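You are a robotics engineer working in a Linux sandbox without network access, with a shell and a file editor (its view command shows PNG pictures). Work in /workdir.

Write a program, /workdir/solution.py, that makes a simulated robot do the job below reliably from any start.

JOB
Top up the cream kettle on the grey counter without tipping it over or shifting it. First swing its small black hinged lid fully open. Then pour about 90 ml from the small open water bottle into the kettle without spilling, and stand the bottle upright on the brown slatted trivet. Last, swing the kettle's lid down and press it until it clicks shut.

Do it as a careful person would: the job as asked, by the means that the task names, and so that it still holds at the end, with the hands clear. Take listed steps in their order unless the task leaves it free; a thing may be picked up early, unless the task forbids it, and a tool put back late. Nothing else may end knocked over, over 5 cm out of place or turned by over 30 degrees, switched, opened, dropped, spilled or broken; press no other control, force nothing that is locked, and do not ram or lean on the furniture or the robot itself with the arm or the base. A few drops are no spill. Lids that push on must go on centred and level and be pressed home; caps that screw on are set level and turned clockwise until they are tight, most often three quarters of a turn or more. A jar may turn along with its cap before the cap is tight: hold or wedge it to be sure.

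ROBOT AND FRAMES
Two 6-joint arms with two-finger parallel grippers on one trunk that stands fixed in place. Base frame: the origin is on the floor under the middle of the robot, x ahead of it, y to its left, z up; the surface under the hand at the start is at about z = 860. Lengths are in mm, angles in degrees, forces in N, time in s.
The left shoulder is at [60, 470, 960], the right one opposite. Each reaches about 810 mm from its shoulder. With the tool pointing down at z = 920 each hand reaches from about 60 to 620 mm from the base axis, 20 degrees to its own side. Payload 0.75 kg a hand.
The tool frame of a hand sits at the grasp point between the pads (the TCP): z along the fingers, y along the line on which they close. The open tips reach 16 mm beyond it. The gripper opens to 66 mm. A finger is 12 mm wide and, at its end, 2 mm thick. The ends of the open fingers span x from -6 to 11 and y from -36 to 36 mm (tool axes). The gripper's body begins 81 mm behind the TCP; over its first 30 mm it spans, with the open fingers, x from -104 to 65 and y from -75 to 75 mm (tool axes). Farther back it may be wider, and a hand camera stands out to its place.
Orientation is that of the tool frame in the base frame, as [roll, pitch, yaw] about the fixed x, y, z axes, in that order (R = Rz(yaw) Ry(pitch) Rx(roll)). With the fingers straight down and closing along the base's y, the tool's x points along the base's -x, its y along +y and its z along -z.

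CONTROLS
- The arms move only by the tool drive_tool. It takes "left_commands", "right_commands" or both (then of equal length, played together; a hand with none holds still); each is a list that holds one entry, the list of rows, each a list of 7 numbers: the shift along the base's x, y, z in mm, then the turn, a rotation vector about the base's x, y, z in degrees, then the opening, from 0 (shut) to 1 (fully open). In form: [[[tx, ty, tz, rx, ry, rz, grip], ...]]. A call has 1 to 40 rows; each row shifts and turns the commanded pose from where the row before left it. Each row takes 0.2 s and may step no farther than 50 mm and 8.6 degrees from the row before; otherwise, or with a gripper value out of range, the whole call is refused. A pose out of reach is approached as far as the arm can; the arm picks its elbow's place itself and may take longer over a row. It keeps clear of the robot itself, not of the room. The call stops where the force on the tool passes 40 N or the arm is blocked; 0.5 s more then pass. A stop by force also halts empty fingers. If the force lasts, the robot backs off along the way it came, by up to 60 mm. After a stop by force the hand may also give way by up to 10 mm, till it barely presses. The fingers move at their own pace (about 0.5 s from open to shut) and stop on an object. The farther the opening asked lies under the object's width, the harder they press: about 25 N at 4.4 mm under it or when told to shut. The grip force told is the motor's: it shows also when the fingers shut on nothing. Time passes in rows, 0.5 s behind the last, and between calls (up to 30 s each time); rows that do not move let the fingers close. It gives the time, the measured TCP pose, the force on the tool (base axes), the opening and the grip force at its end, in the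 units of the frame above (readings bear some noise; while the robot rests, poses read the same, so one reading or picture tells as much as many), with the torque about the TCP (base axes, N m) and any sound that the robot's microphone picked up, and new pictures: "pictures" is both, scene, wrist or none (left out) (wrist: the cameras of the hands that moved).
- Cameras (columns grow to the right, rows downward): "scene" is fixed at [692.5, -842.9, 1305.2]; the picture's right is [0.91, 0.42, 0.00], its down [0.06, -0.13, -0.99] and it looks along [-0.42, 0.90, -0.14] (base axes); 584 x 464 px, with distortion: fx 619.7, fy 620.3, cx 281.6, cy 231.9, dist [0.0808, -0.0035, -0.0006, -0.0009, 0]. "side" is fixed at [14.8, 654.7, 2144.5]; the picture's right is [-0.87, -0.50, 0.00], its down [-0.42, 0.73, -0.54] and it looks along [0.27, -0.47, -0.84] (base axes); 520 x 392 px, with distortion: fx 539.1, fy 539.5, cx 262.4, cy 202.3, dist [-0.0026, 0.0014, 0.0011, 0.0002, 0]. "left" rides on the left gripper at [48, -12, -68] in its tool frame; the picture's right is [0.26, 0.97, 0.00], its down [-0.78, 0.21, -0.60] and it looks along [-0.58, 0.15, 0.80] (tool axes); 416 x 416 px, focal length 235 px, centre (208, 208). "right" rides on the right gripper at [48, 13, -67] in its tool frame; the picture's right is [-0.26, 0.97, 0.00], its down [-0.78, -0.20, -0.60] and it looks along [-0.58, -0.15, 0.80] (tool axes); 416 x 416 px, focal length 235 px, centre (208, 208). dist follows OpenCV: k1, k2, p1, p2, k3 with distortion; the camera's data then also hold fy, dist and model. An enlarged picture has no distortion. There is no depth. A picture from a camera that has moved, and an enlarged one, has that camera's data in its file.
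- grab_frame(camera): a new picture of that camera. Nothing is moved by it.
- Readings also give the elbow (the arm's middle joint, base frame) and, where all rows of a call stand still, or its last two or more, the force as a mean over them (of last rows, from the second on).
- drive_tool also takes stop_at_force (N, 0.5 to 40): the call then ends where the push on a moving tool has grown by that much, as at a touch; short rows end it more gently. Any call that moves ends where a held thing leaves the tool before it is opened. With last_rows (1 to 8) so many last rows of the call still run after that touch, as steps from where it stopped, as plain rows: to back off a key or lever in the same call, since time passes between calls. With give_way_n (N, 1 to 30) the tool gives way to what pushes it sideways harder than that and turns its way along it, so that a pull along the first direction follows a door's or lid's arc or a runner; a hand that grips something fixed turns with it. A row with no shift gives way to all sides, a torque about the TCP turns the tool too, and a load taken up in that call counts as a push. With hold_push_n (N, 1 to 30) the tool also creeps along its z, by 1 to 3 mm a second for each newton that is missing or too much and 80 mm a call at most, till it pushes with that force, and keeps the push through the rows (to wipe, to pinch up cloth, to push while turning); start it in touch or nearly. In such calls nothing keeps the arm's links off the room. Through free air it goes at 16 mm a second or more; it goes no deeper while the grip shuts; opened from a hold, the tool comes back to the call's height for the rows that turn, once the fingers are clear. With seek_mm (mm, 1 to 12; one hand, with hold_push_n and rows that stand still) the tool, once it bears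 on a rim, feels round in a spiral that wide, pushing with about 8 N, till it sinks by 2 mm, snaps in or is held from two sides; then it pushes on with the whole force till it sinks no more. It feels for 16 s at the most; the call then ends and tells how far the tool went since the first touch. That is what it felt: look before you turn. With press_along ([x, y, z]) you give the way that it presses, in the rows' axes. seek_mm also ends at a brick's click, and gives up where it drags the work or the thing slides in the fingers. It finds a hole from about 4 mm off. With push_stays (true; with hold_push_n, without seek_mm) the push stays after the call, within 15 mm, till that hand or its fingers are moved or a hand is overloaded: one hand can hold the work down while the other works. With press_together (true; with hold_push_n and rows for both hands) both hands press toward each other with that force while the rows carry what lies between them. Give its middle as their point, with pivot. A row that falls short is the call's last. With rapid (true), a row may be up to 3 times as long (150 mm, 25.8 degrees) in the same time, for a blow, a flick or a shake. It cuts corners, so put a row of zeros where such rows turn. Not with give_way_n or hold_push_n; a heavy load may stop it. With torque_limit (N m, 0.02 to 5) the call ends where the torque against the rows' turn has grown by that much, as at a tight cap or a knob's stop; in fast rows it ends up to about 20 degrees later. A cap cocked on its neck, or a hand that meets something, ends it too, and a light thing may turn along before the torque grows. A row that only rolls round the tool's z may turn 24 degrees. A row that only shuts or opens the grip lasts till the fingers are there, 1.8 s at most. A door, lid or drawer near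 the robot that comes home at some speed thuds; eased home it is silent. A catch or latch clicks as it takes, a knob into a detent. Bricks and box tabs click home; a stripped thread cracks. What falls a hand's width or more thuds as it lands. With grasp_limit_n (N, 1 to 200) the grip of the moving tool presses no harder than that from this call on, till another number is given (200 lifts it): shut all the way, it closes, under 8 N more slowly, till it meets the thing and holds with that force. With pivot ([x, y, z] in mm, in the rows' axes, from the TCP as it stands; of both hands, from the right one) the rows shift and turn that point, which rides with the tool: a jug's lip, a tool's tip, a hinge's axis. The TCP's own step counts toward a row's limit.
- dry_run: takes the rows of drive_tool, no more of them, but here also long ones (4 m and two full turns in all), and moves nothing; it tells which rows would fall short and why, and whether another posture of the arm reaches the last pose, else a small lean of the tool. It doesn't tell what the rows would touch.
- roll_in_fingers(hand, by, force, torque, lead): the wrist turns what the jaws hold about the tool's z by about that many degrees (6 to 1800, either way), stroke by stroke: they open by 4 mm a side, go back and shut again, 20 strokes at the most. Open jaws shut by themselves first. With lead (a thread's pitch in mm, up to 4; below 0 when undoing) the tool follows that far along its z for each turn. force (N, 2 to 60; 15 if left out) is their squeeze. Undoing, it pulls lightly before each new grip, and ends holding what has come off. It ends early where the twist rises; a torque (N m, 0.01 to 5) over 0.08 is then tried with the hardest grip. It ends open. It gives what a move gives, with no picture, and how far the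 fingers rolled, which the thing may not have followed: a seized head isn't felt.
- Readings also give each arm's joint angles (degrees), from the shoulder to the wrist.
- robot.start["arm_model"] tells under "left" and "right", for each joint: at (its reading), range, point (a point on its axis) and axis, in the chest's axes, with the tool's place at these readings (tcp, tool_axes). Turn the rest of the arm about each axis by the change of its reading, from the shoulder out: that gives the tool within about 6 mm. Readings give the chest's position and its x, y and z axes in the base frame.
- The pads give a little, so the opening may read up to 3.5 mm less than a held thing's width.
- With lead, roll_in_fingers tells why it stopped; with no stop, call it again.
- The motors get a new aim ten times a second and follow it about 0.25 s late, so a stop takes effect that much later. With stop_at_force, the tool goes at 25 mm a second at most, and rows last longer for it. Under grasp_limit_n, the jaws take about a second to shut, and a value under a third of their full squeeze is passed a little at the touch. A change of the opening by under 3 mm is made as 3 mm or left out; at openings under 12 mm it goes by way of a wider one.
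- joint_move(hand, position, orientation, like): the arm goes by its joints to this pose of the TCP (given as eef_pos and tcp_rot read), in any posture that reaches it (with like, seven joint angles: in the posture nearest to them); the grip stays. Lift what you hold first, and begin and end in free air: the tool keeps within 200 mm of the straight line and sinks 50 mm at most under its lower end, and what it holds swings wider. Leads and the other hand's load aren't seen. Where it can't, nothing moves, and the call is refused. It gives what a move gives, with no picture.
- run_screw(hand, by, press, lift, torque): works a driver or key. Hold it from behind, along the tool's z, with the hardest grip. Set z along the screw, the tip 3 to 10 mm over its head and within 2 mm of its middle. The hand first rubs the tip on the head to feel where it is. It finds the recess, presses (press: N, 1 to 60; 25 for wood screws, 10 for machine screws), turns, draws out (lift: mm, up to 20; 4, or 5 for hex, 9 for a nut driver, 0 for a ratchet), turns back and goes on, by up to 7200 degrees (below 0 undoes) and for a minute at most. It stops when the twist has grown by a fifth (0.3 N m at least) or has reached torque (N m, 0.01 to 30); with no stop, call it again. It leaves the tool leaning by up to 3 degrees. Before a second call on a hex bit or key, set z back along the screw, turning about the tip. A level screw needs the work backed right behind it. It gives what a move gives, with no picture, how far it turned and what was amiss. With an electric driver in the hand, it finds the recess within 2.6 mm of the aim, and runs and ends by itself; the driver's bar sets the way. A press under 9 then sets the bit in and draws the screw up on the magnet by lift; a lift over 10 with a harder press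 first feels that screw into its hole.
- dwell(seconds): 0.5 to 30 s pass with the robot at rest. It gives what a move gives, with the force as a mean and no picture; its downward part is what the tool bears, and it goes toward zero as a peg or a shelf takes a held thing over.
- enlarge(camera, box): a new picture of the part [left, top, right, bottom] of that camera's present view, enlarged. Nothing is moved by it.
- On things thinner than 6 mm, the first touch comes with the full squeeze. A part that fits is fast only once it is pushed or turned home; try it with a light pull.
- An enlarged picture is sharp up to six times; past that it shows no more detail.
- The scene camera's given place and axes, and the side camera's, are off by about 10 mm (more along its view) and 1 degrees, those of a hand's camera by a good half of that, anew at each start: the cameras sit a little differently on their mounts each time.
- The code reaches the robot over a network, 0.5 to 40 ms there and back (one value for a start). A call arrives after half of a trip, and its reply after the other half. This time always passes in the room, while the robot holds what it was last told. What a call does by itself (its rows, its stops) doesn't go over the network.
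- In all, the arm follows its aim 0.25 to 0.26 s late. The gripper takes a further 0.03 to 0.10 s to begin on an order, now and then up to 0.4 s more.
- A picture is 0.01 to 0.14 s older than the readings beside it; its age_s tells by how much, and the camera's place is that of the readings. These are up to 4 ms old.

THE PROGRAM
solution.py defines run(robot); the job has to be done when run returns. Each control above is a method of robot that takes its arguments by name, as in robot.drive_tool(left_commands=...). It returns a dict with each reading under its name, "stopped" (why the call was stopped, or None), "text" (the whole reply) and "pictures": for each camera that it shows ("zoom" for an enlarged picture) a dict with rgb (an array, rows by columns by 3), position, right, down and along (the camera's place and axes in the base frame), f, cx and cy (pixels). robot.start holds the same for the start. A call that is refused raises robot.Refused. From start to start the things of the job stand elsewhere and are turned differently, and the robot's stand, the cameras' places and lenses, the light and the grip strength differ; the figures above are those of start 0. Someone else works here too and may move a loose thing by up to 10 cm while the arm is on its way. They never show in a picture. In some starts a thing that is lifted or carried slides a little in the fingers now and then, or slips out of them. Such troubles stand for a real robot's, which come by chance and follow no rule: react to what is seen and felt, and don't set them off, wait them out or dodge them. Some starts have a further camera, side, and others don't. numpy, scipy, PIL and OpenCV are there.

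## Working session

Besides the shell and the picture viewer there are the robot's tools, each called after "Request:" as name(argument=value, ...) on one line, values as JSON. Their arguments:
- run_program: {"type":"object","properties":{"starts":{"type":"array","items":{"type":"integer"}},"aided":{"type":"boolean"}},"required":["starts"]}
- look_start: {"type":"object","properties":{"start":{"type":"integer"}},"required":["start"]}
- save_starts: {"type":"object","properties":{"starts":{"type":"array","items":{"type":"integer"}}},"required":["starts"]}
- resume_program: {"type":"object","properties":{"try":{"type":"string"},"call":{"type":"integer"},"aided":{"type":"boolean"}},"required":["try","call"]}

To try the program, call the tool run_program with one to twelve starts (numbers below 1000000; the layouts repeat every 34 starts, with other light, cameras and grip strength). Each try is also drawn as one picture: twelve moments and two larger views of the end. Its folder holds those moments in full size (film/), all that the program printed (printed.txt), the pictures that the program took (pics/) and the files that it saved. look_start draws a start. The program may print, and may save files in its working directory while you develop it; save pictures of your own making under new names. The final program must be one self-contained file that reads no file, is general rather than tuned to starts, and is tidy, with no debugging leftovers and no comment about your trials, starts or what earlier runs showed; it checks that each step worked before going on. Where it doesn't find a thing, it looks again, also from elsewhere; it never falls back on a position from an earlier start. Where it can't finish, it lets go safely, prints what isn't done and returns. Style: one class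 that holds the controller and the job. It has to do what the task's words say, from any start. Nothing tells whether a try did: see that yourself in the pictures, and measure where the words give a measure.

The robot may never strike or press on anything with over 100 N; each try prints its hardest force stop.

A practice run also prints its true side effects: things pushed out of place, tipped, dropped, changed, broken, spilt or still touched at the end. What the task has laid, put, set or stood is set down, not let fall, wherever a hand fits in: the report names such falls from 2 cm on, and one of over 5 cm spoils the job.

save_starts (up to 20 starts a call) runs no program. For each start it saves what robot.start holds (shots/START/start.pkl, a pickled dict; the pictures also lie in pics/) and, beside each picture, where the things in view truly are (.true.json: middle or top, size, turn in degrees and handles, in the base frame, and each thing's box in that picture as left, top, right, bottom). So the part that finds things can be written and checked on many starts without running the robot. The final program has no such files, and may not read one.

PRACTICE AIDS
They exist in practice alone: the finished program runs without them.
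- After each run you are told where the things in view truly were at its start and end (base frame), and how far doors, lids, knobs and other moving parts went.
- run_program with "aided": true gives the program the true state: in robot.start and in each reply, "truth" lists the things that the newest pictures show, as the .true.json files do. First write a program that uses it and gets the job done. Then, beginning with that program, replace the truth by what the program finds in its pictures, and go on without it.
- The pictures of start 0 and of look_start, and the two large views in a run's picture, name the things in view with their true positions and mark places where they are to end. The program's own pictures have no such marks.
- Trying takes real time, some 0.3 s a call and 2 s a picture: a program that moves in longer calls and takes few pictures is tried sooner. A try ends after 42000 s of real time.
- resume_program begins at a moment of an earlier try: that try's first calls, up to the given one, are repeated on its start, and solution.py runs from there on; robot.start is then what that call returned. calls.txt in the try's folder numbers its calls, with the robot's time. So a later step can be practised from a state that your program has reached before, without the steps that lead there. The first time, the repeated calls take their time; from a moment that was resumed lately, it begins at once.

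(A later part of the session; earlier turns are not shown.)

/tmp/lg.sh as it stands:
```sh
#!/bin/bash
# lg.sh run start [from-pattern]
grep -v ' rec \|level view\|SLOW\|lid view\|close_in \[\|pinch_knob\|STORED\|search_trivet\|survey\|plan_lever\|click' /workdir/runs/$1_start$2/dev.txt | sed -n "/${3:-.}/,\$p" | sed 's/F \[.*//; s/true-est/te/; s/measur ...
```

```bash
cd /workdir; sed -n '160,178p' runs/027_start148/calls.txt | cut -c1-200; cat dev/dbg.py | head -120; ls runs/027_start148 runs/027_start123; grep -l "broke the call" runs/*/dev.txt
```

```text
160 227.4 s joint_move
161 227.4 s grab_frame
162 232.7 s drive_tool
163 232.7 s grab_frame
164 234.9 s drive_tool
165 236.8 s drive_tool
166 237.6 s drive_tool
167 238.3 s drive_tool
168 239.1 s drive_tool
169 257.9 s drive_tool
170 257.9 s grab_frame
171 261.1 s drive_tool
172 261.2 s grab_frame
173 263.4 s drive_tool
174 263.4 s grab_frame
175 264.2 s drive_tool
176 264.9 s drive_tool
177 267.4 s drive_tool
178 268.8 s drive_tool


import pickle, sys, time, traceback
np.set_printoptions(suppress=True, linewidth=200, precision=1)
T0 = time.time()
class Dev(KettleJob):
    def __init__(self, robot):
        self.log = []; self.trace = []; self.txt = open('dev.txt', 'w'); self.ncall = 0; self.tag = ''
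        super().__init__(robot)
        self.T = {}
        for t in robot.start.get('truth', []): self.T.setdefault(t['name'], t)
        self.K0 = None
    def say(self, *a): print('[%d %.0f %.0fm]' % (self.ncall, self.reading['t'], (time.time() - T0) / 60), *[('%.2f' % x if isinstance(x, (float, np.floating)) else x) for x in a], file=self.txt, flush=True)
    def call(self, name, **k):
        self.ncall += 1
        t0, s0 = time.time(), self.reading['t']
        try: r = super().call(name, **k)
        except self.robot.Refused as e:
            self.say('REFUSED', name, str(e)[:150]); raise
        if time.time() - t0 > 25: self.say('SLOW', name, 'wall %.0f sim %.1f' % (time.time() - t0, r.get('t', s0) - s0), 'tilt %.0f' % self.tilt() if self.held else '')
        if r['stopped']: self.say('STOP', name, r['stopped'][:90])
        for l in r['text'].splitlines():
            if not l.startswith(('t:', 'left', 'right', 'chest', 'taken', 'stop')) and l.strip(): self.say('TEXT', l[:200]) if 'times;' not in l else 0
        for t in r.get('truth') or []: self.T[t['name']] = t
        return r
    def send(self, hand, commands, *a, **k):
        r = super().send(hand, commands, *a, **k)
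        self.trace.append(dict(n=self.ncall, t=self.reading['t'], hand=hand, cmd=self.command[hand].copy(), q=self.motor_angles(hand), pose=self.pose(hand), F=self.reading[hand + '_wrist_force'], T=self.reading[hand + '_wrist_torque'], tag=self.tag, stopped=r, payload=self.payload(hand), op=self.reading[hand + '_opening']))
        return r
    def make_view(self, hand, picture):
        v = super().make_view(hand, picture)
        self.log.append(dict(n=self.ncall, t=self.reading['t'], pic=picture, view={k: x for k, x in v.items() if k not in ('images', 'free', 'rgb', 'blurred', 'picture')}, mount=self.mount[hand], op=self.reading[hand + '_opening'],
            T={k: self.T.get(k) for k in ('kettle', 'kettle lid', 'small water bottle', 'metal trivet')}, kettle=self.kettle, bottle=self.bottle, trivet=self.trivet, lid=self.lid, held=self.held, tag=self.tag, poses={h: self.pose(h) for h in HANDS}))
        return v
    def true_places(self):
        T = self.T; g = lambda n, f: f(T[n]) if n in T else vec(0, 0, 0)
        return (g('kettle', lambda t: vec(*(np.array(t['centre'][:2]) - 28.5 * direction(t['yaw'])[:2]), t['yaw'])), g('small water bottle', lambda t: vec(*t['centre'][:2], 0)), g('metal trivet', lambda t: vec(*t['centre'][:2], t['yaw'])))
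    def state(self, h):
        r = self.reading
        return 'F %s T %s op %.1f gf %.1f' % (r[h + '_wrist_force'], r[h + '_wrist_torque'], r[h + '_opening'], r[h + '_grip_force'])
    def truth(self):
        if 'kettle' not in self.T: return ''
        K = self.true_places()[0]
        if self.K0 is None: self.K0 = K
        return 'TRUE lid %.1f kshift %s tilt %.0f' % (self.T.get('kettle lid', {}).get('now', -9), K - self.K0, self.T['kettle']['tilt'])
    def save(self): pickle.dump(self.log, open('log.pkl', 'wb')); pickle.dump(self.trace, open('trace.pkl', 'wb'))
    def store(self):
        keys = ('command', 'mount', 'home', 'opening', 'lag_trim', 'calibration', 'sightings', 'places', 'visited', 'kettle', 'bottle', 'trivet', 'lid', 'held', 'K0', 'T', 'ncall', 'shoulder', 'lens', 'water', 'current', 'overview', 'tilts')
        pickle.dump({k: getattr(self, k) for k in keys}, open('state%d.pkl' % self.ncall, 'wb')); self.say('STORED', 't', self.reading['t'])
    @classmethod
    def load(cls, robot, path):
        self = cls.__new__(cls); self.log = []; self.trace = []; self.txt = open('dev.txt', 'w'); self.tag = ''; self.heard = ''; self.water = []; self.tilts = []
        self.robot = robot; self.reading = dict(robot.start); self.random = np.random.default_rng(0)
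        self.lens = {h: (416, 235.0, vec(208, 208)) for h in HANDS}
        self.__dict__.update(pickle.load(open(path, 'rb'))); return self
    def record(self, view, thing, fit, moved):
        R, t = self.seen_pose(view, fit); before = getattr(self, thing); super().record(view, thing, fit, moved)
        self.say(' rec', view['hand'][0], thing[0], 'q%.2f/%d' % (fit['quality'], fit['support']), 'mis %.0f' % self.sightings[-1]['misfit'], 'pre', '' if before is None else (R @ fit['middle'] + t - self.standing(before, fit['middle'][2])[1]).round(), ('err', getattr(self, thing) - self.true_places()[thing == 'bottle']) if self.T else getattr(self, thing), 'MOVED' * bool(moved))
def traced(name, show=lambda self, a, r: r):
    def f(self, *a, **k):
        old, self.tag = self.tag, name if name not in ('sight', 'look_at', 'travel', 'pinch_knob') else self.tag
        try: r = getattr(KettleJob, name)(self, *a, **k)
        finally: self.tag = old
        s = show(self, a, r)
        if s is not None: self.say(name, *(s if isinstance(s, tuple) else (s,)))
        return r
    if hasattr(KettleJob, name): setattr(Dev, name, f)
traced('sight', lambda s, a, r: 'FAILED' if r is None else None)
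traced('look_at', lambda s, a, r: None if r else 'FAILED')
traced('travel', lambda s, a, r: None if r else 'FAILED')
traced('search_trivet', lambda s, a, r: (r[0], r[1] if r[1] is None else r[1] - s.true_places()[2]))
traced('calibrate_mount', lambda s, a, r: None if r else 'FAILED')
traced('close_in', lambda s, a, r: 'NONE' if r is None else r)
traced('plan_lever', lambda s, a, r: r[:2])
traced('pinch_lid', lambda s, a, r: (a[0], s.state(a[0])))
traced('hook_lid', lambda s, a, r: (a[0], a[2][0][:, 2], a[3][1], a[4], s.state(a[0])))
traced('check_hold', lambda s, a, r: ('SLID to', s.grip_height(), slip(s)) if r else None)
traced('let_go', lambda s, a, r: None)
traced('pinch_knob', lambda s, a, r: s.state(a[0]))
traced('measure_lid', lambda s, a, r: (r, s.truth()))
traced('survey', lambda s, a, r: (s.calibration['left'][:6], s.calibration['right'][:6], s.truth()))
for n in ('unlatch', 'swing_lid', 'press_home'): traced(n, lambda s, a, r: None)
traced('plan_stand', lambda s, a, r: None)
traced('plan_pour', lambda s, a, r: None)
def slip(s):
    if not s.held or 'small water bottle' not in s.T: return ''
    R, t = s.bottle_pose(); T = s.T['small water bottle']
    return 'true-est %s tilt %s/%.0f' % (np.array(T['centre']) - t - 104 * R[:, 2], T['tilt'], s.tilt())
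traced('pick', lambda s, a, r: (r, a, s.state(a[0])))
traced('put', lambda s, a, r: s.bottle)
traced('carry', lambda s, a, r: None if r else 'FAILED')
traced('do_leg', lambda s, a, r: None if r else 'FAILED')
traced('measure_water', lambda s, a, r: (r, np.array(s.water), slip(s)))
traced('pour_helping', lambda s, a, r: (a[1], s.tilts[-1], 'az %d side %d' % (wrap(a[0][1] - s.kettle[2]), a[0][2])))
traced('plan_leg', lambda s, a, r: r)
traced('top_up', lambda s, a, r: ('POURED', s.water[0] - s.water[-1], s.T.get('small water bottle', {}).get('centre'), s.T.get('metal trivet', {}).get('centre')))

_agreed = agreed_level
def agreed_level(profiles):
    r = _agreed(profiles); p = profiles[-1]
    DEV[0].say('  level view %.2f (%.2f)' % (LEVELS[p.argmax()], p.max()), '' if r is None else '-> %.2f' % r); return r
DEV = []
_slide, _lidv = slide_in_view, lid_in_view
def slide_in_view(*a):
    r = _slide(*a)
    if r[0] < 0.45 or abs(r[1]) > 5: DEV[0].say('  slide view', *r, 'at tilt %.0f' % DEV[0].tilt())
    return r
def lid_in_view(*a):
    r = _lidv(*a); DEV[0].say('  lid view', *r); return r
_load = Dev.load.__func__; _init = Dev.__init__
def load(cls, *a): DEV[:] = [_load(cls, *a)]; return DEV[0]
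def init(self, robot): DEV[:] = [self]; _init(self, robot)
Dev.load = classmethod(load); Dev.__init__ = init
runs/027_start123:
dev.txt
pics
printed.txt
solution.py
state124.pkl
state66.pkl

runs/027_start148:
calls.txt
dev.txt
film
film.png
log.pkl
pics
printed.txt
solution.py
state115.pkl
state69.pkl
trace.pkl
runs/027_start148/dev.txt
```

```bash
cd /workdir; for s in 123 109; do echo == $s; /tmp/lg.sh 027 $s m_water | tail -40; done; tail -3 runs/027_start123/calls.txt
```

```text
== 123
== 109tail: cannot open 'runs/027_start123/calls.txt' for reading: No such file or directory
```

```bash
cd /workdir; for s in 123 109; do echo == $s; /tmp/lg.sh 027 $s | tail -32; done; cat runs/027_start123/printed.txt | tail -3; grep -n "REFUSED\|SLOW" runs/027_*/dev.txt | grep -v joint_move | cut -c1-150
```

```text
== 123
[89 128] m_lid 2.50 T 2.8  [ 0.1  0.5 -1. ] tilt 0
[117 162] pinch_lid right 
[121 166] m_lid 82.00 T 81.9  [0.9 0.5 1. ] tilt 0
[135 184] m_water True [136.8] 
[135 184] plan_leg 3 1 None
[164 221] pick True ('right', 0) 
== 109
[15 27] REF
[88 116] m_lid 1.95 T 2.8  [ 0.  -2.1 -2. ] tilt 0
[107 145] pinch_lid right 
[118 161] m_lid 82.79 T 82.0  [ 0.  -2.1 -2. ] tilt 0
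[132 180] m_water True [136.6] 
[132 180] plan_leg 0 1 None
[147 202]   slide view 0.78 19.75 at tilt 0
[149 203] check_hold SLID to 114.00 te [ 4.8 -1.4  0.4] tilt 0/0
[149 203] pick True ('left', 0) 
[153 211]   slide view 0.83 5.00 at tilt 0
[155 212] check_hold SLID to 119.00 te [-2.6  7.5 -5.7] tilt 6/0
[182 270] pour_helping 93.25 93.20 az -69 side -90
[202 284] m_water False [136.6] te [-3.7 11.9  3.3] tilt 8/0
[226 317] put [565.4 113.9   0. ]
[226 317] do_leg FAILED
[238 329] m_water True [136.6  73.4] 
[238 329] plan_leg 0 1 None
[254 349] pick True ('left', 0) 
[280 404] pour_helping 94.85 95.04 az -89 side -90
[289 413] m_water True [136.6  73.4  64.3] te [2.7 2.2 4.8] tilt 1/1
[304 449] pour_helping 96.61 96.47 az -90 side -90
[314 459] m_water True [136.6  73.4  64.3  42.8] te [2.3 2.3 5.2] tilt 1/1
[323 473]   slide view 0.69 6.40 at tilt 0
[325 474] check_hold SLID to 100.00 te [ 3.2  0.5 -1.1] tilt 1/0
[349 502] put [348.6  92.4   0. ]
[357 512] top_up POURED 93.81 [351.0, 95.0, 972.0] [353.0, 87.0, 864.0]
[361 518] REF
[363 520] REF
[383 546] pinch_lid right 
[387 550] m_lid -1.25 T -0.0  [ 0.5 -2.  -1. ] tilt 0
runs/027_start106/dev.txt:32:[101 152 11m] SLOW drive_tool wall 31 sim 6.5 
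runs/027_start106/dev.txt:49:[159 239 17m] SLOW drive_tool wall 32 sim 5.4 tilt 66
runs/027_start106/dev.txt:50:[161 241 18m] SLOW drive_tool wall 31 sim 2.4 tilt 85
runs/027_start106/dev.txt:51:[162 244 20m] SLOW drive_tool wall 130 sim 2.2 tilt 93
runs/027_start106/dev.txt:52:[163 244 21m] SLOW drive_tool wall 60 sim 0.7 tilt 93
runs/027_start106/dev.txt:53:[164 245 22m] SLOW drive_tool wall 56 sim 0.7 tilt 94
runs/027_start106/dev.txt:54:[165 256 33m] SLOW dwell wall 684 sim 10.6 tilt 94
runs/027_start106/dev.txt:55:[166 263 36m] SLOW drive_tool wall 185 sim 7.5 tilt 0
runs/027_start106/dev.txt:63:[182 281 39m] SLOW drive_tool wall 40 sim 5.4 tilt 68
runs/027_start106/dev.txt:64:[185 285 41m] SLOW drive_tool wall 100 sim 2.0 tilt 94
runs/027_start106/dev.txt:65:[186 286 41m] SLOW drive_tool wall 47 sim 0.7 tilt 95
runs/027_start106/dev.txt:66:[187 297 50m] SLOW dwell wall 523 sim 10.5 tilt 96
runs/027_start106/dev.txt:67:[188 304 53m] SLOW drive_tool wall 154 sim 7.8 tilt 0
runs/027_start106/dev.txt:84:[253 388 61m] SLOW drive_tool wall 42 sim 7.2 
runs/027_start109/dev.txt:34:[103 139 10m] SLOW drive_tool wall 40 sim 6.4 
runs/027_start109/dev.txt:58:[176 246 18m] SLOW drive_tool wall 31 sim 5.5 tilt 64
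runs/027_start109/dev.txt:59:[178 248 19m] SLOW drive_tool wall 41 sim 2.8 tilt 85
runs/027_start109/dev.txt:60:[179 251 22m] SLOW drive_tool wall 175 sim 2.4 tilt 93
runs/027_start109/dev.txt:61:[180 252 24m] SLOW drive_tool wall 123 sim 0.7 tilt 93
runs/027_start109/dev.txt:62:[181 262 48m] SLOW dwell wall 1456 sim 10.5 tilt 94
runs/027_start109/dev.txt:63:[182 270 51m] SLOW drive_tool wall 203 sim 7.9 tilt 0
runs/027_start109/dev.txt:67:[205 290 54m] SLOW drive_tool wall 27 sim 3.7 tilt 0
runs/027_start109/dev.txt:82:[271 378 63m] SLOW drive_tool wall 33 sim 5.3 tilt 66
runs/027_start109/dev.txt:83:[274 383 64m] SLOW drive_tool wall 41 sim 2.1 tilt 94
runs/027_start109/dev.txt:84:[277 385 65m] SLOW drive_tool wall 26 sim 0.7 tilt 95
runs/027_start109/dev.txt:85:[279 396 70m] SLOW dwell wall 330 sim 10.5 tilt 95
runs/027_start109/dev.txt:86:[280 404 73m] SLOW drive_tool wall 168 sim 7.8 tilt 0
runs/027_start109/dev.txt:93:[298 425 75m] SLOW drive_tool wall 26 sim 5.4 tilt 69
runs/027_start109/dev.txt:94:[301 430 76m] SLOW drive_tool wall 37 sim 2.1 tilt 96
runs/027_start109/dev.txt:95:[303 441 80m] SLOW dwell wall 220 sim 10.6 tilt 96
runs/027_start109/dev.txt:96:[304 449 82m] SLOW drive_tool wall 108 sim 7.9 tilt 0
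runs/027_start109/dev.txt:116:[378 540 91m] SLOW drive_tool wall 34 sim 6.1 
runs/027_start121/dev.txt:32:[98 138 9m] SLOW drive_tool wall 35 sim 6.6 
runs/027_start121/dev.txt:52:[177 243 17m] SLOW drive_tool wall 34 sim 5.3 tilt 63
runs/027_start121/dev.txt:53:[180 247 19m] SLOW drive_tool wall 124 sim 1.9 tilt 91
runs/027_start121/dev.txt:54:[181 248 20m] SLOW drive_tool wall 60 sim 0.8 tilt 92
runs/027_start121/dev.txt:55:[182 258 33m] SLOW dwell wall 742 sim 10.5 tilt 92
runs/027_start121/dev.txt:56:[183 266 35m] SLOW drive_tool wall 145 sim 7.3 tilt 0
runs/027_start121/dev.txt:63:[206 295 38m] SLOW drive_tool wall 28 sim 5.2 tilt 66
runs/027_start121/dev.txt:64:[209 299 39m] SLOW drive_tool wall 65 sim 1.9 tilt 93
runs/027_start121/dev.txt:65:[210 300 40m] SLOW drive_tool wall 60 sim 0.9 tilt 93
runs/027_start121/dev.txt:66:[211 301 41m] SLOW drive_tool wall 53 sim 0.7 tilt 94
runs/027_start121/dev.txt:67:[212 312 51m] SLOW dwell wall 566 sim 10.6 tilt 94
runs/027_start121/dev.txt:68:[213 319 53m] SLOW drive_tool wall 126 sim 7.6 tilt 0
runs/027_start121/dev.txt:77:[239 352 56m] SLOW drive_tool wall 39 sim 2.0 tilt 93
runs/027_start121/dev.txt:78:[244 365 63m] SLOW dwell wall 295 sim 10.6 tilt 94
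runs/027_start121/dev.txt:79:[245 373 65m] SLOW drive_tool wall 127 sim 7.5 tilt 1
runs/027_start123/dev.txt:31:[113 157 11m] SLOW drive_tool wall 53 sim 6.9 
runs/027_start123/dev.txt:49:[175 236 17m] SLOW drive_tool wall 29 sim 5.4 tilt 65
runs/027_start123/dev.txt:50:[177 239 17m] SLOW drive_tool wall 28 sim 2.6 tilt 84
runs/027_start123/dev.txt:51:[178 241 19m] SLOW drive_tool wall 95 sim 1.9 tilt 93
runs/027_start123/dev.txt:52:[179 242 20m] SLOW drive_tool wall 54 sim 0.7 tilt 93
runs/027_start137/dev.txt:35:[112 157 10m] SLOW drive_tool wall 30 sim 6.7 
runs/027_start137/dev.txt:52:[170 242 15m] SLOW drive_tool wall 29 sim 5.5 tilt 64
runs/027_start137/dev.txt:53:[173 247 17m] SLOW drive_tool wall 83 sim 1.9 tilt 92
runs/027_start137/dev.txt:54:[174 248 18m] SLOW drive_tool wall 55 sim 0.8 tilt 93
runs/027_start137/dev.txt:55:[175 248 19m] SLOW drive_tool wall 60 sim 0.7 tilt 93
runs/027_start137/dev.txt:56:[176 259 31m] SLOW dwell wall 689 sim 10.6 tilt 94
runs/027_start137/dev.txt:57:[177 267 35m] SLOW drive_tool wall 247 sim 7.8 tilt 0
runs/027_start137/dev.txt:64:[194 289 37m] SLOW drive_tool wall 31 sim 5.8 tilt 67
runs/027_start137/dev.txt:65:[197 293 39m] SLOW drive_tool wall 88 sim 2.0 tilt 94
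runs/027_start137/dev.txt:66:[198 294 39m] SLOW drive_tool wall 50 sim 0.8 tilt 95
runs/027_start137/dev.txt:67:[199 304 49m] SLOW dwell wall 557 sim 10.5 tilt 96
runs/027_start137/dev.txt:68:[200 312 51m] SLOW drive_tool wall 160 sim 7.8 tilt 0
runs/027_start137/dev.txt:84:[257 383 57m] SLOW drive_tool wall 42 sim 6.4 
runs/027_start145/dev.txt:35:[99 140 9m] SLOW drive_tool wall 37 sim 6.2 
runs/027_start145/dev.txt:52:[159 226 16m] SLOW drive_tool wall 63 sim 2.0 tilt 92
runs/027_start145/dev.txt:53:[160 227 17m] SLOW drive_tool wall 40 sim 0.7 tilt 93
runs/027_start145/dev.txt:54:[161 228 17m] SLOW drive_tool wall 47 sim 0.8 tilt 93
runs/027_start145/dev.txt:55:[162 228 18m] SLOW drive_tool wall 53 sim 0.7 tilt 94
runs/027_start145/dev.txt:56:[163 239 41m] SLOW dwell wall 1351 sim 10.6 tilt 94
runs/027_start145/dev.txt:57:[164 246 45m] SLOW drive_tool wall 230 sim 7.5 tilt 0
runs/027_start145/dev.txt:64:[186 274 48m] SLOW drive_tool wall 33 sim 5.5 tilt 68
runs/027_start145/dev.txt:65:[189 279 50m] SLOW drive_tool wall 83 sim 2.1 tilt 94
runs/027_start145/dev.txt:66:[190 279 50m] SLOW drive_tool wall 35 sim 0.7 tilt 96
runs/027_start145/dev.txt:67:[191 280 51m] SLOW drive_tool wall 30 sim 0.8 tilt 96
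runs/027_start145/dev.txt:68:[192 291 55m] SLOW dwell wall 269 sim 10.5 tilt 96
runs/027_start145/dev.txt:69:[193 298 57m] SLOW drive_tool wall 113 sim 7.6 tilt 0
runs/027_start145/dev.txt:94:[302 438 70m] SLOW drive_tool wall 41 sim 6.2 
runs/027_start148/dev.txt:33:[104 156 11m] SLOW drive_tool wall 44 sim 6.8 
runs/027_start148/dev.txt:50:[165 237 17m] SLOW drive_tool wall 72 sim 1.9 tilt 91
runs/027_start148/dev.txt:51:[166 238 18m] SLOW drive_tool wall 58 sim 0.8 tilt 92
runs/027_start148/dev.txt:52:[167 238 20m] SLOW drive_tool wall 127 sim 0.7 tilt 92
runs/027_start148/dev.txt:53:[168 239 22m] SLOW drive_tool wall 129 sim 0.8 tilt 92
runs/027_start148/dev.txt:54:[169 239 48m] REFUSED dwell the controller broke the call off; the robot may have moved
runs/027_start148/dev.txt:55:[170 258 52m] SLOW drive_tool wall 244 sim 18.8 tilt 0
runs/027_start153/dev.txt:41:[101 138 10m] SLOW drive_tool wall 34 sim 6.1 
runs/027_start153/dev.txt:58:[160 212 15m] SLOW drive_tool wall 29 sim 5.2 tilt 64
runs/027_start153/dev.txt:59:[163 216 16m] SLOW drive_tool wall 63 sim 1.9 tilt 92
runs/027_start153/dev.txt:60:[164 217 17m] SLOW drive_tool wall 40 sim 0.8 tilt 93
runs/027_start153/dev.txt:61:[165 218 17m] SLOW drive_tool wall 45 sim 0.7 tilt 92
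runs/027_start153/dev.txt:62:[166 218 18m] SLOW drive_tool wall 54 sim 0.7 tilt 93
runs/027_start153/dev.txt:63:[167 229 30m] SLOW dwell wall 685 sim 10.5 tilt 93
runs/027_start153/dev.txt:64:[168 236 33m] SLOW drive_tool wall 182 sim 7.4 tilt 0
runs/027_start153/dev.txt:71:[188 263 36m] SLOW drive_tool wall 30 sim 5.6 tilt 66
runs/027_start153/dev.txt:72:[191 268 37m] SLOW drive_tool wall 62 sim 2.0 tilt 94
runs/027_start153/dev.txt:73:[192 268 38m] SLOW drive_tool wall 41 sim 0.7 tilt 94
runs/027_start153/dev.txt:74:[193 269 38m] SLOW drive_tool wall 40 sim 0.7 tilt 94
runs/027_start153/dev.txt:75:[194 280 48m] SLOW dwell wall 560 sim 10.5 tilt 94
runs/027_start153/dev.txt:76:[195 288 51m] SLOW drive_tool wall 186 sim 7.8 tilt 0
runs/027_start153/dev.txt:83:[212 306 53m] SLOW drive_tool wall 31 sim 5.5 tilt 66
runs/027_start153/dev.txt:84:[215 310 53m] SLOW drive_tool wall 31 sim 2.1 tilt 94
runs/027_start153/dev.txt:85:[219 323 59m] SLOW dwell wall 263 sim 10.5 tilt 95
runs/027_start153/dev.txt:86:[220 331 61m] SLOW drive_tool wall 131 sim 7.6 tilt 0
runs/027_start153/dev.txt:102:[280 409 68m] SLOW drive_tool wall 41 sim 6.4 
```

```bash
cd /workdir; for d in runs/025_* runs/026_*; do if [ ! -f $d/calls.txt ]; then echo == $d; tail -4 $d/dev.txt | cut -c1-160; fi; done; tail -22 runs/027_start148/dev.txt | cut -c1-160
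```

```text
== runs/025_start37
[169 224 9m]  rec l k q0.80/206 mis 20 pre [-1. -2.  3.] ('err', array([ 4.9, -1.6, -0.4])) 
[172 232 10m] SLOW drive_tool wall 30 sim 6.4 tilt 83
[173 234 12m] SLOW drive_tool wall 108 sim 1.9 tilt 91
[174 234 13m] SLOW drive_tool wall 89 sim 0.7 tilt 92
== runs/026_start111
[140 197 11m]   slide view 0.94 -1.00 at tilt 64
[142 202 14m] SLOW drive_tool wall 128 sim 1.9 tilt 92
[143 203 15m] SLOW drive_tool wall 67 sim 0.7 tilt 92
[144 203 16m] SLOW drive_tool wall 66 sim 0.7 tilt 93
== runs/026_start114
[169 226 12m]  rec r k q0.72/145 mis 6 pre [1. 2. 2.] ('err', array([1.1, 2.9, 0.4])) 
[174 234 13m]   slide view 0.50 0.00 at tilt 65
[175 237 14m] SLOW drive_tool wall 45 sim 2.3 tilt 85
[176 239 16m] SLOW drive_tool wall 155 sim 2.0 tilt 93
== runs/026_start119
[148 193 11m]  rec r k q0.75/154 mis 7 pre [-1.  1. -0.] ('err', array([ 0.2, -5.5, -0.2])) 
[152 200 11m]   slide view 0.99 2.50 at tilt 63
[154 204 14m] SLOW drive_tool wall 116 sim 2.1 tilt 91
[155 205 16m] SLOW drive_tool wall 119 sim 0.7 tilt 92
[112 168 11m]  rec r k q0.84/132 mis 18 pre [ 5. -0.  1.] ('err', array([-3.3, -0.6,  0.9])) 
[112 168 11m]   lid view 0.91 81.00
[112 168 11m] measure_lid 81.00 TRUE lid 81.8 kshift [ 1.1 -1.5 -1. ] tilt 0
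[115 173 12m] STORED t 172.60
[117 174 12m]  rec l b q0.87/117 mis 2 pre [ 2. -1.  1.] ('err', array([-6.9, -2.2,  0. ])) 
[120 178 12m]   level view 53.50 (1.06) 
[123 181 12m]   level view 54.00 (0.81) 
[129 190 13m]   level view 54.25 (0.98) -> 53.88
[129 190 13m] measure_water True [153.9] 
[129 190 13m] plan_leg 0 1 None
[134 197 13m]  rec l b q0.60/70 mis 1 pre [ 1. -0. -2.] ('err', array([-6.4, -2.2,  0. ])) 
[137 200 13m]  rec l b q0.52/57 mis 1 pre [ 1.  0. -0.] ('err', array([-6.2, -2.1,  0. ])) 
[137 200 13m] close_in [ 0.6  0.1 -0. ]
[149 214 14m] pick True ('left', 0) F [-1.4, 0.9, -13.1] T [0.12, -0.46, 0.09] op 53.3 gf 19.0
[158 224 15m]  rec r k q0.81/176 mis 5 pre [ 1. -3. -3.] ('err', array([-3.3, -0.3,  0.8])) 
[165 237 17m] SLOW drive_tool wall 72 sim 1.9 tilt 91
[166 238 18m] SLOW drive_tool wall 58 sim 0.8 tilt 92
[167 238 20m] SLOW drive_tool wall 127 sim 0.7 tilt 92
[168 239 22m] SLOW drive_tool wall 129 sim 0.8 tilt 92
[169 239 48m] REFUSED dwell the controller broke the call off; the robot may have moved
[170 258 52m] SLOW drive_tool wall 244 sim 18.8 tilt 0
[188 283 54m] put [541.2 409.7   0. ]
```

```bash
cd /workdir; cat src/40_see.py src/45_find.py
```

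```text
    # ------------------------------------------------------------ seeing and calibrating

    def camera_pose(self, hand, q, load, values):
        """The camera's axes and place for motor angles q, under calibration values (..., 14)."""
        yielding = np.concatenate([0 * values[..., :1], values[..., 6:11]], -1) * load
        p, R = forward(self.shoulder[hand], q + values[..., :6] + yielding)[:2]
        axes, eye = self.mount[hand]
        skew, tips = from_rotvec(values[..., 11:]), vec(PAD_X, 0, 10)
        return R @ skew @ axes, p + apply(R, tips + apply(skew, eye - tips))

    def make_view(self, hand, picture):
        q = self.motor_angles(hand)
        view = {"hand": hand, "q": q, "load": gravity_load(q, self.payload(hand)), "picture": picture, "rgb": picture["rgb"],
                "f": picture["f"], "centre": vec(picture["cx"], picture["cy"]), "images": feature_images(picture["rgb"]),
                "blurred": {}, "free": np.ones(picture["rgb"].shape[:2], np.float32)}
        axes, eye = self.mount[hand]
        y = self.reading[hand + "_opening"] / 2
        for side in (1, -1):
            corners = np.array([(x, side * (y + out), z) for x, out, z in (
                (-4, -1.5, 18), (9.5, -1.5, 18), (9.5, 4, 18), (-25, 2, -45), (-25, 30, -45), (24, 2, -45), (24, 30, -45))])
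            hull = cv2.convexHull(np.round(pixels(view, (corners - eye) @ axes)).astype(np.int32))
            cv2.fillConvexPoly(view["free"], hull, 0.0)
        return self.place_view(view)

    def place_view(self, view):
        hand = view["hand"]
        view["axes"], view["eye"] = self.camera_pose(hand, view["q"], view["load"], self.calibration[hand])
        return view

    def snapshot(self, hand, target=None, radius=None):
        """A new view from a hand; with a target, enlarged to a ball of that radius round it."""
        if target is not None:
            size, f, centre = self.lens[hand]
            q = self.motor_angles(hand)
            axes, eye = self.camera_pose(hand, q, gravity_load(q, self.payload(hand)), self.calibration[hand])
            X = (target - eye) @ axes
            half = max(f * radius * np.linalg.norm(X) / max(X[2], 1.0) ** 2, size / 12)
            if half < 0.42 * size:
                middle = np.clip(X[:2] / X[2] * f + centre, half, size - half)
                box = [int(round(v)) for v in np.r_[middle - half, middle + half]]
                return self.make_view(hand, self.call("enlarge", camera=hand, box=box)["pictures"]["zoom"])
        return self.make_view(hand, self.call("grab_frame", camera=hand)["pictures"][hand])

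    def calibrate_mount(self, hand, pictures):
        """Finds where the camera truly sits on the hand from the open fingers in its pictures."""
        blend = dict(pictures[0], rgb=np.mean([picture["rgb"] for picture in pictures], 0))
        view = self.make_view(hand, blend)
        view["free"][:] = 1
        axes, eye = self.mount[hand]
        R, t = axes.T, -axes.T @ eye
        X, _, normal, kind = outline_in_view(view, finger_outline, R, t)
        steps = np.arange(-20, 21, 2)
        shifts = np.stack(grid(steps, steps, steps), -1)
        images = [cv2.GaussianBlur(image, (0, 0), 1.5) for image in view["images"]]
        score = np.tanh(edge_strength(images, pixels(view, X[:, None] + shifts), normal, kind, 3.0) / 30).mean(0)
        fit = fit_outline(view, finger_outline, R, t + shifts[score.argmax()], (6, 5, 4, 3, 2, 2), vec(0, 0, 10), (0.4, 8))
        if fit is None or fit["quality"] < 0.6:
            return False
        self.mount[hand] = (fit["R"].T, -fit["R"].T @ fit["t"])
        return True

    def thing_model(self, thing):
        """Outline model and middle of the kettle or the bottle."""
        if thing == "kettle":
            return partial(kettle_outline, lid=self.lid), 160 * UP
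        return bottle_outline, 130 * UP

    def match(self, view, thing, R, t, doubt, slack=3.0):
        """Fits a thing that is expected at the base-frame pose R, t, give or take doubt mm and slack degrees."""
        model, middle = self.thing_model(thing)
        R, t = view["axes"].T @ R, to_camera(view, t)
        centre = R @ middle + t
        scale = view["f"] / max(centre[2], 40.0)
        steps = np.linspace(-doubt, doubt, 2 * int(np.clip(doubt * scale / 2, 2, 12)) + 1)
        depths = steps[::len(steps) // 2] * 0.5 if centre[2] < 250 else [0.0]
        shifts = np.stack(grid(steps, steps, depths), -1) @ swing(UP, centre).T
        width = max((steps[1] - steps[0]) * scale, 2.0)
        wide = min(2.5 * width, 12.0)
        fits = [fit_outline(view, model, R, t + shift, (wide, wide, 0.7 * wide, 4, 3, 3, 2, 2), middle, (slack, max(doubt, 20)))
                for shift in (shifts[outline_scores(view, model, R, t, shifts, width).argmax()], 0)]
        quality, support = (0.42, 42) if thing == "bottle" else (0.5, 22 if centre[2] < 200 else 40)
        return best_fit(fit for fit in fits if fit and fit["quality"] > quality and fit["support"] > support)

    def search(self, view, thing, low, high):
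        """Looks for a standing thing all over a rectangle of the counter."""
        plain = partial(kettle_outline, lid=None, fittings=False) if thing == "kettle" else bottle_outline
        axes, found = view["axes"], []
        calibrated = sum(s["view"]["hand"] == view["hand"] for s in self.sightings) > 2
        steps, extra = np.arange(-30, 31, 5.0), 0 if calibrated else 60
        shifts = np.stack(grid(steps, steps, [0] if calibrated else [-36, -18, 0, 18, 36]), -1)
        for x, y in zip(*grid(*(np.arange(a - extra, b + extra + 30, 60) for a, b in zip(low, high)))):
            t = to_camera(view, vec(x, y, COUNTER_Z))
            scores = outline_scores(view, plain, axes.T, t, shifts @ axes, 7 * view["f"] / np.linalg.norm(t))
            found.append((scores.max(), axes.T, t + shifts[scores.argmax()] @ axes))
        fits = []
        for score, R, t in sorted(found, key=lambda entry: -entry[0])[:5]:
            rough = score > 1.5 and fit_outline(view, plain, R, t, (7, 7, 5, 4, 3), 130 * UP)
            if rough:
                R, t = self.seen_pose(view, rough)
                for yaw in self.likely_yaws(view, R, t) if thing == "kettle" else [0.0]:
                    fit = self.match(view, thing, R @ turn(2, yaw), t, 5, 4.0)
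                    if fit and (axes @ fit["R"])[2, 2] > 0.975 and abs(self.seen_pose(view, fit)[1][2] - COUNTER_Z) < 20 + extra:
                        fits.append(fit)
        return best_fit(fits)

    def likely_yaws(self, view, R, t):
        """The three turns about its axis that suit the picture best, for a kettle at the pose R, t."""
        model, yaws, t = self.thing_model("kettle")[0], np.arange(0, 360, 6.0), to_camera(view, t)
        scores = np.array([outline_scores(view, model, view["axes"].T @ R @ turn(2, yaw), t, np.zeros((1, 3)),
                                          4 * view["f"] / np.linalg.norm(t))[0] for yaw in yaws])
        peaks = (scores >= np.roll(scores, 1)) & (scores >= np.roll(scores, -1))
        return yaws[np.argsort(-scores * peaks)[:3]]

    def search_trivet(self, view):
        """Matches the trivet's slats to the counter as seen from above; returns a score and its place."""
        pixel = 3.0
        xs, ys = np.arange(100, 780, pixel), np.arange(-200, 700, pixel)
        P = np.stack(grid(xs, ys, [COUNTER_Z + TRIVET_TOP]), -1).reshape(len(xs), len(ys), 3)
        X = to_camera(view, P)
        uv = pixels(view, X)
        free = in_picture(view, uv) & (X[..., 2] > 0)
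        hidden = self.sight_gap(view["hand"], view["eye"], P[::4, ::4], loaded=True) < 8
        free &= ~np.kron(hidden, np.ones((4, 4), bool))[:len(xs), :len(ys)]
        if not free.any():
            return 0.0, None
        rgb = sample(np.asarray(view["rgb"], np.float32), uv)
        brown = (rgb[..., 0] - rgb[..., 2]) / (rgb[..., 0] + rgb[..., 2] + 30)
        brown = np.clip(brown - np.median(brown[free]), -0.05, 0.25).astype(np.float32) * free
        brown += self.random.normal(0, 0.01, brown.shape).astype(np.float32)
        best = (0.0, None)
        for yaw in np.arange(0, 180, 4.0):
            pattern = trivet_pattern(yaw, pixel)
            scores = cv2.matchTemplate(brown, pattern, cv2.TM_CCOEFF_NORMED)
            i, j = np.unravel_index(scores.argmax(), scores.shape)
            if scores[i, j] > best[0]:
                best = (scores[i, j], vec(xs[i + len(pattern) // 2], ys[j + len(pattern) // 2], yaw))
        return best

    @staticmethod
    def seen_pose(view, fit):
        return view["axes"] @ fit["R"], view["axes"] @ fit["t"] + view["eye"]

    def sighting_error(self, sighting, values, place):
        """Seen less expected pose of a standing thing, for stacked calibration values and places."""
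        view, fit = sighting["view"], sighting["fit"]
        axes, eye = self.camera_pose(view["hand"], view["q"], view["load"], values)
        R = transpose(axes) @ turn(2, place[:, 2])
        middle = apply(transpose(axes), np.c_[place[:, :2], np.full(len(place), sighting["base"])] + fit["middle"] - eye)
        twist = (np.radians(to_rotvec(fit["R"] @ transpose(R))) if sighting["thing"] == "kettle"
                 else np.cross(R[..., 2], fit["R"][:, 2]))
        return np.c_[twist, fit["R"] @ fit["middle"] + fit["t"] - middle]

    def new_place(self, thing, place):
        self.current[thing] = len(self.places)
        self.places.append(place)
        setattr(self, thing, place)

    def record(self, view, thing, fit, moved):
        """Adds a sighting of a standing thing, at a new place if it has moved, and adjusts all estimates."""
        if moved or thing not in self.current:
            R, t = self.seen_pose(view, fit)
            self.new_place(thing, np.r_[(R @ fit["middle"] + t)[:2], heading(R[:, 0]) if thing == "kettle" else 0.0])
        centre = fit["R"] @ fit["middle"] + fit["t"]
        wobble = np.vstack([np.eye(3), np.cross(np.eye(3), centre + HAND_LENGTH * UP).T]) * math.radians(0.15)
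        noise = wobble @ wobble.T + np.diag([math.radians(0.25) ** 2] * 3 + [0.7 ** 2] * 3)
        weight = np.linalg.inv(np.linalg.inv(fit["information"] + 1e-6 * np.eye(6)) + noise)
        self.sightings.append({"view": {key: view[key] for key in ("hand", "q", "load")}, "thing": thing, "fit": fit,
                               "weight": weight, "place": self.current[thing], "base": self.resting_pose(thing)[1][2]})
        self.adjust()
        self.place_view(view)

    def adjust(self):
        """Robust least squares over all sightings for both arms' calibration and the things' places."""
        spread = np.r_[0.8, 0.8, 1.0, 3.0, 2.0, 3.0, 0.08, 0.12, 0.5, 0.6, 1.5, 0.3, 0.3, 0.3]
        prior = np.r_[spread ** -2, spread ** -2, np.zeros(3 * len(self.places))]
        x = np.concatenate([self.calibration[hand] for hand in HANDS] + self.places)
        for round_ in range(6):
            H, g = np.diag(prior + 1e-4), -prior * x
            for sighting in self.sightings:
                columns = np.r_[14 * HANDS.index(sighting["view"]["hand"]) + np.arange(14),
                                28 + 3 * sighting["place"] + np.arange(3)]
                trials = x[columns] + np.vstack([np.zeros(17), 1e-3 * np.eye(17)])
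                errors = self.sighting_error(sighting, trials[:, :14], trials[:, 14:])
                J = (errors[1:] - errors[0]).T / 1e-3
                sighting["misfit"] = errors[0] @ sighting["weight"] @ errors[0]
                W = sighting["weight"] / (1 + sighting["misfit"] / (400 if round_ < 2 else 20))
                H[np.ix_(columns, columns)] += J.T @ W @ J
                g[columns] -= J.T @ W @ errors[0]
            x = x + np.linalg.solve(H, g)
        self.calibration = {hand: x[14 * i:14 * i + 14] for i, hand in enumerate(HANDS)}
        self.places = list(x[28:].reshape(-1, 3))
        for thing, index in self.current.items():
            setattr(self, thing, self.places[index])

    # ------------------------------------------------------------ finding the things

    def sight_gap(self, hand, eye, target, skip=(), loaded=False):
        """By how much the lines from a hand's camera to target miss the things and the other arm."""
        P = (target + 0 * eye)[..., None, :] + (eye - target)[..., None, :] * np.linspace(0.02, 0.9, 26)[:, None]
        return np.minimum(self.obstacle_distance(P, skip + ("room",)), self.arm_distance(OTHER[hand], P, loaded)).min(-1)

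    def look_at(self, hand, target, distances, elevations, skip=(), rolls=(-40, 0, 40), liking=None, novelty=1.0):
        """Takes a hand to a new place from which its camera sees target; liking rates the camera's places."""
        distance, elevation, azimuth, roll, branch = grid(distances, elevations, np.arange(0, 360, 12), rolls, (1, -1))
        along = -direction(azimuth, elevation)
        eye = target - distance[:, None] * along
        down = unit(UP - along * along[:, 2:])
        axes, offset = self.mount[hand]
        R = np.stack([np.cross(down, along), down, along], -1) @ turn(2, roll) @ turn(0, -12.0) @ axes.T
        q = self.solve(hand, eye - apply(R, offset), R, branch)
        good = (joint_room(q) > 4) & (np.abs(q[:, 4]) > 12) & (q[:, 2] > 45)
        q, eye = q[good], eye[good]
        if not len(q):
            return False
        merit = (np.minimum(self.sight_gap(hand, eye, target, skip), 60) + (liking(eye) if liking else 0)
                 - 0.04 * np.abs(q - self.angles(hand)).sum(1) - 0.2 * np.maximum(np.linalg.norm(eye - target, axis=1) - 450, 0))
        if self.visited[hand]:
            weights = vec(1, 1, 1, 0.7, 1, 0.4)
            merit += novelty * 0.6 * np.minimum(cdist(q * weights, self.visited[hand] * weights).min(1), 80)
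        order = np.argsort(-merit)[:250]
        for i in order[self.clearance(hand, q[order], floor=CLUTTER_Z) > 38][:3]:
            if self.travel(hand, q[i]):
                self.visited[hand].append(q[i])
                return True
        return False

    def sight(self, view, thing, doubt=15.0, reach=120.0):
        """Finds a standing thing where it was, or up to reach from there; returns its pose as seen."""
        place = getattr(self, thing)
        R, t = self.resting_pose(thing)
        fits = [self.match(view, thing, R, t, doubt)]
        if reach and not (fits[0] and fits[0]["quality"] > 0.7):
            fits.append(self.search(view, thing, place[:2] - reach, place[:2] + reach))
        fits = [fit for fit in fits if fit]
        if not fits:
            return None
        fit = max(fits, key=lambda fit: fit["support"] * fit["quality"] * (1.25 if fit is fits[0] else 1))
        R, seen = self.seen_pose(view, fit)
        self.record(view, thing, fit, np.linalg.norm((R @ fit["middle"] + seen - t)[:2]) > doubt + 5)
        return self.seen_pose(view, fit)

    def locate(self, hand, thing):
        """Looks at a standing thing again, from elsewhere till it is found."""
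        for attempt in range(5):
            if self.look_at(hand, self.standing(getattr(self, thing), 120)[1], (300, 380, 480, 600), (25, 40, 55), (thing,)):
                if self.sight(self.snapshot(hand), thing, reach=120 + 60 * attempt):
                    return
        raise Trouble(f"the {thing} is no longer to be seen")

    def scan(self, hand, targets):
        """Views of parts of the counter, from above."""
        for x, y in targets:
            if self.look_at(hand, vec(x, y, COUNTER_Z + 90), (420, 500), (42, 52, 62), rolls=(-15, 0, 15)):
                yield self.snapshot(hand)

    def find_kettle(self, hand):
        """Finds the kettle and calibrates the arm on it; its turn is the one that most views agree on."""
        for view in self.scan(hand, ((490, -150), (560, -250), (450, -50), (500, 100), (500, -150), (420, -280))):
            seen = [(view, self.search(view, "kettle", *WORK_AREA))]
            if not seen[0][1]:
                continue
            t = self.seen_pose(*seen[0])[1]
            for rolls in ((-50, 50), (150, 210), (-60, 0, 60), (130, 180, 230), (-50, 0, 50)):
                if self.look_at(hand, np.r_[t[:2], COUNTER_Z + 150], (260, 330, 400), (25, 40, 55, 68), rolls=rolls):
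                    view = self.snapshot(hand)
                    seen.append((view, self.search(view, "kettle", t[:2] - 30, t[:2] + 30)))
            seen = [(view, fit) for view, fit in seen if fit]
            yaws = np.array([heading(self.seen_pose(view, fit)[0][:, 0]) for view, fit in seen])
            agree = np.abs(wrap(yaws - yaws[:, None])) < 8
            chosen = agree[np.argmax(agree @ [fit["support"] for _, fit in seen])]
            if chosen.sum() >= 3:
                for i in np.flatnonzero(chosen):
                    self.record(seen[i][0], "kettle", seen[i][1], False)
                for i in np.flatnonzero(~chosen):
                    self.sight(self.place_view(seen[i][0]), "kettle", 25, 0)
                return True
        return False

    def calibrate_on(self, hand, thing, count):
        """More views of a thing whose place is known, to calibrate an arm."""
        target = self.standing(getattr(self, thing), 140)[1]
        for rolls in ((0,), (-60, 60), (150, 210), (-50, 0, 50), (130, 180, 230), (-50, 0, 50))[:count]:
            if self.look_at(hand, target, (280, 360, 450, 560), (20, 32, 45, 60), (thing,), rolls):
                view = self.snapshot(hand)
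                known = sum(s["view"]["hand"] == hand for s in self.sightings)
                self.sight(view, thing, 70 if known < 3 else 30, 40)

    def find_bottle(self, hand):
        for view in self.scan(hand, ((500, 150), (520, 0), (520, 330), (400, 100), (600, 150), (500, -120))):
            fit = self.search(view, "bottle", *WORK_AREA)
            if fit and fit["support"] > 60:
                R, t = self.seen_pose(view, fit)
                if self.look_at(hand, t + 130 * UP, (300, 360, 450, 560), (30, 42, 55), liking=lambda eye: -0.1 * np.linalg.norm(eye - t, axis=1)):
                    second = self.snapshot(hand, t + 110 * UP, 240)
                    again = self.match(second, "bottle", np.eye(3), np.r_[t[:2], COUNTER_Z], 25)
                    if again and again["quality"] > 0.6:
                        self.record(second, "bottle", again, True)
                        self.record(view, "bottle", fit, False)
                        return True
        return False

    def find_trivet(self, hand):
        """Looks for the trivet, first where it was. There a weaker match will do, as the bottle may hide a part."""
        known = [] if self.trivet is None else [self.trivet[:2]]
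        for x, y in known * 2 + [(400, 250), (400, 120), (360, 400), (480, 250), (450, 0)]:
            if self.look_at(hand, vec(x, y, COUNTER_Z), (380, 460, 560, 660), (35, 48, 60, 72), rolls=(-25, 0, 25), novelty=0.4):
                view = self.snapshot(hand)
                score, place = self.search_trivet(view)
                if score > 0.55 or score > 0.42 and any(np.linalg.norm(place[:2] - old) < 15 for old in known):
                    self.trivet, self.overview = place, self.overview or view
                    return True
        return False

    def find(self, thing, search, hands):
        """Searches with one hand, then with the other; returns the one that found the thing."""
        for hand in hands:
            self.park(OTHER[hand])
            if search(hand):
                return hand
        raise Trouble(f"the {thing} was not found")

    def survey(self):
        for hand in HANDS:
            pictures = [self.robot.start["pictures"][hand]]
            while not self.calibrate_mount(hand, pictures) and len(pictures) < 5:
                self.look_at(hand, vec(420, 0.6 * self.shoulder[hand][1], COUNTER_Z), (420,), (50, 70))
                pictures.append(self.snapshot(hand)["picture"])
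        hand = self.find("kettle", self.find_kettle, ("right", "left"))
        self.park(hand)
        self.calibrate_on(OTHER[hand], "kettle", 4)
        self.find("bottle", self.find_bottle, HANDS)
        self.find("trivet", self.find_trivet, HANDS)
        self.park("right")
        self.calibrate_on("left", "bottle", 3)
        self.park("left")

    def close_in(self, hand, thing, grip, away, standoffs):
        """Approaches a grip (point, tool axes, its hold on the point, wrist branch; in the thing's frame)
        and looks from each stand-off. Returns by how much the point lies off its estimate, or None, with
        the hand drawn back, if the thing isn't seen where it was."""
        point, axes, hold, branch = grip
        planned, shift = getattr(self, thing), 0.0

        def pose_at(distance):
            R, t = self.standing(getattr(self, thing))
            return R @ (point + distance * away - axes @ hold) + t + shift, R @ axes

        first = pose_at(standoffs[0])
        if not self.travel(hand, self.solve(hand, *first, branch), 20):
            return None
        for distance in standoffs:
            self.glide(hand, *pose_at(distance), within=2.0)
            seen = self.sight(self.snapshot(hand), thing, 22 if distance == standoffs[0] else 10, 0)
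            change = getattr(self, thing) - planned
            if seen is None or np.linalg.norm(change[:2]) > 25 or abs(wrap(change[2])) > 12:
                self.retreat(hand, first[0])
                return None
            R, t = self.standing(getattr(self, thing))
            shift = seen[0] @ (point if thing == "kettle" else point[2] * UP) + seen[1] - R @ point - t
        return shift
```

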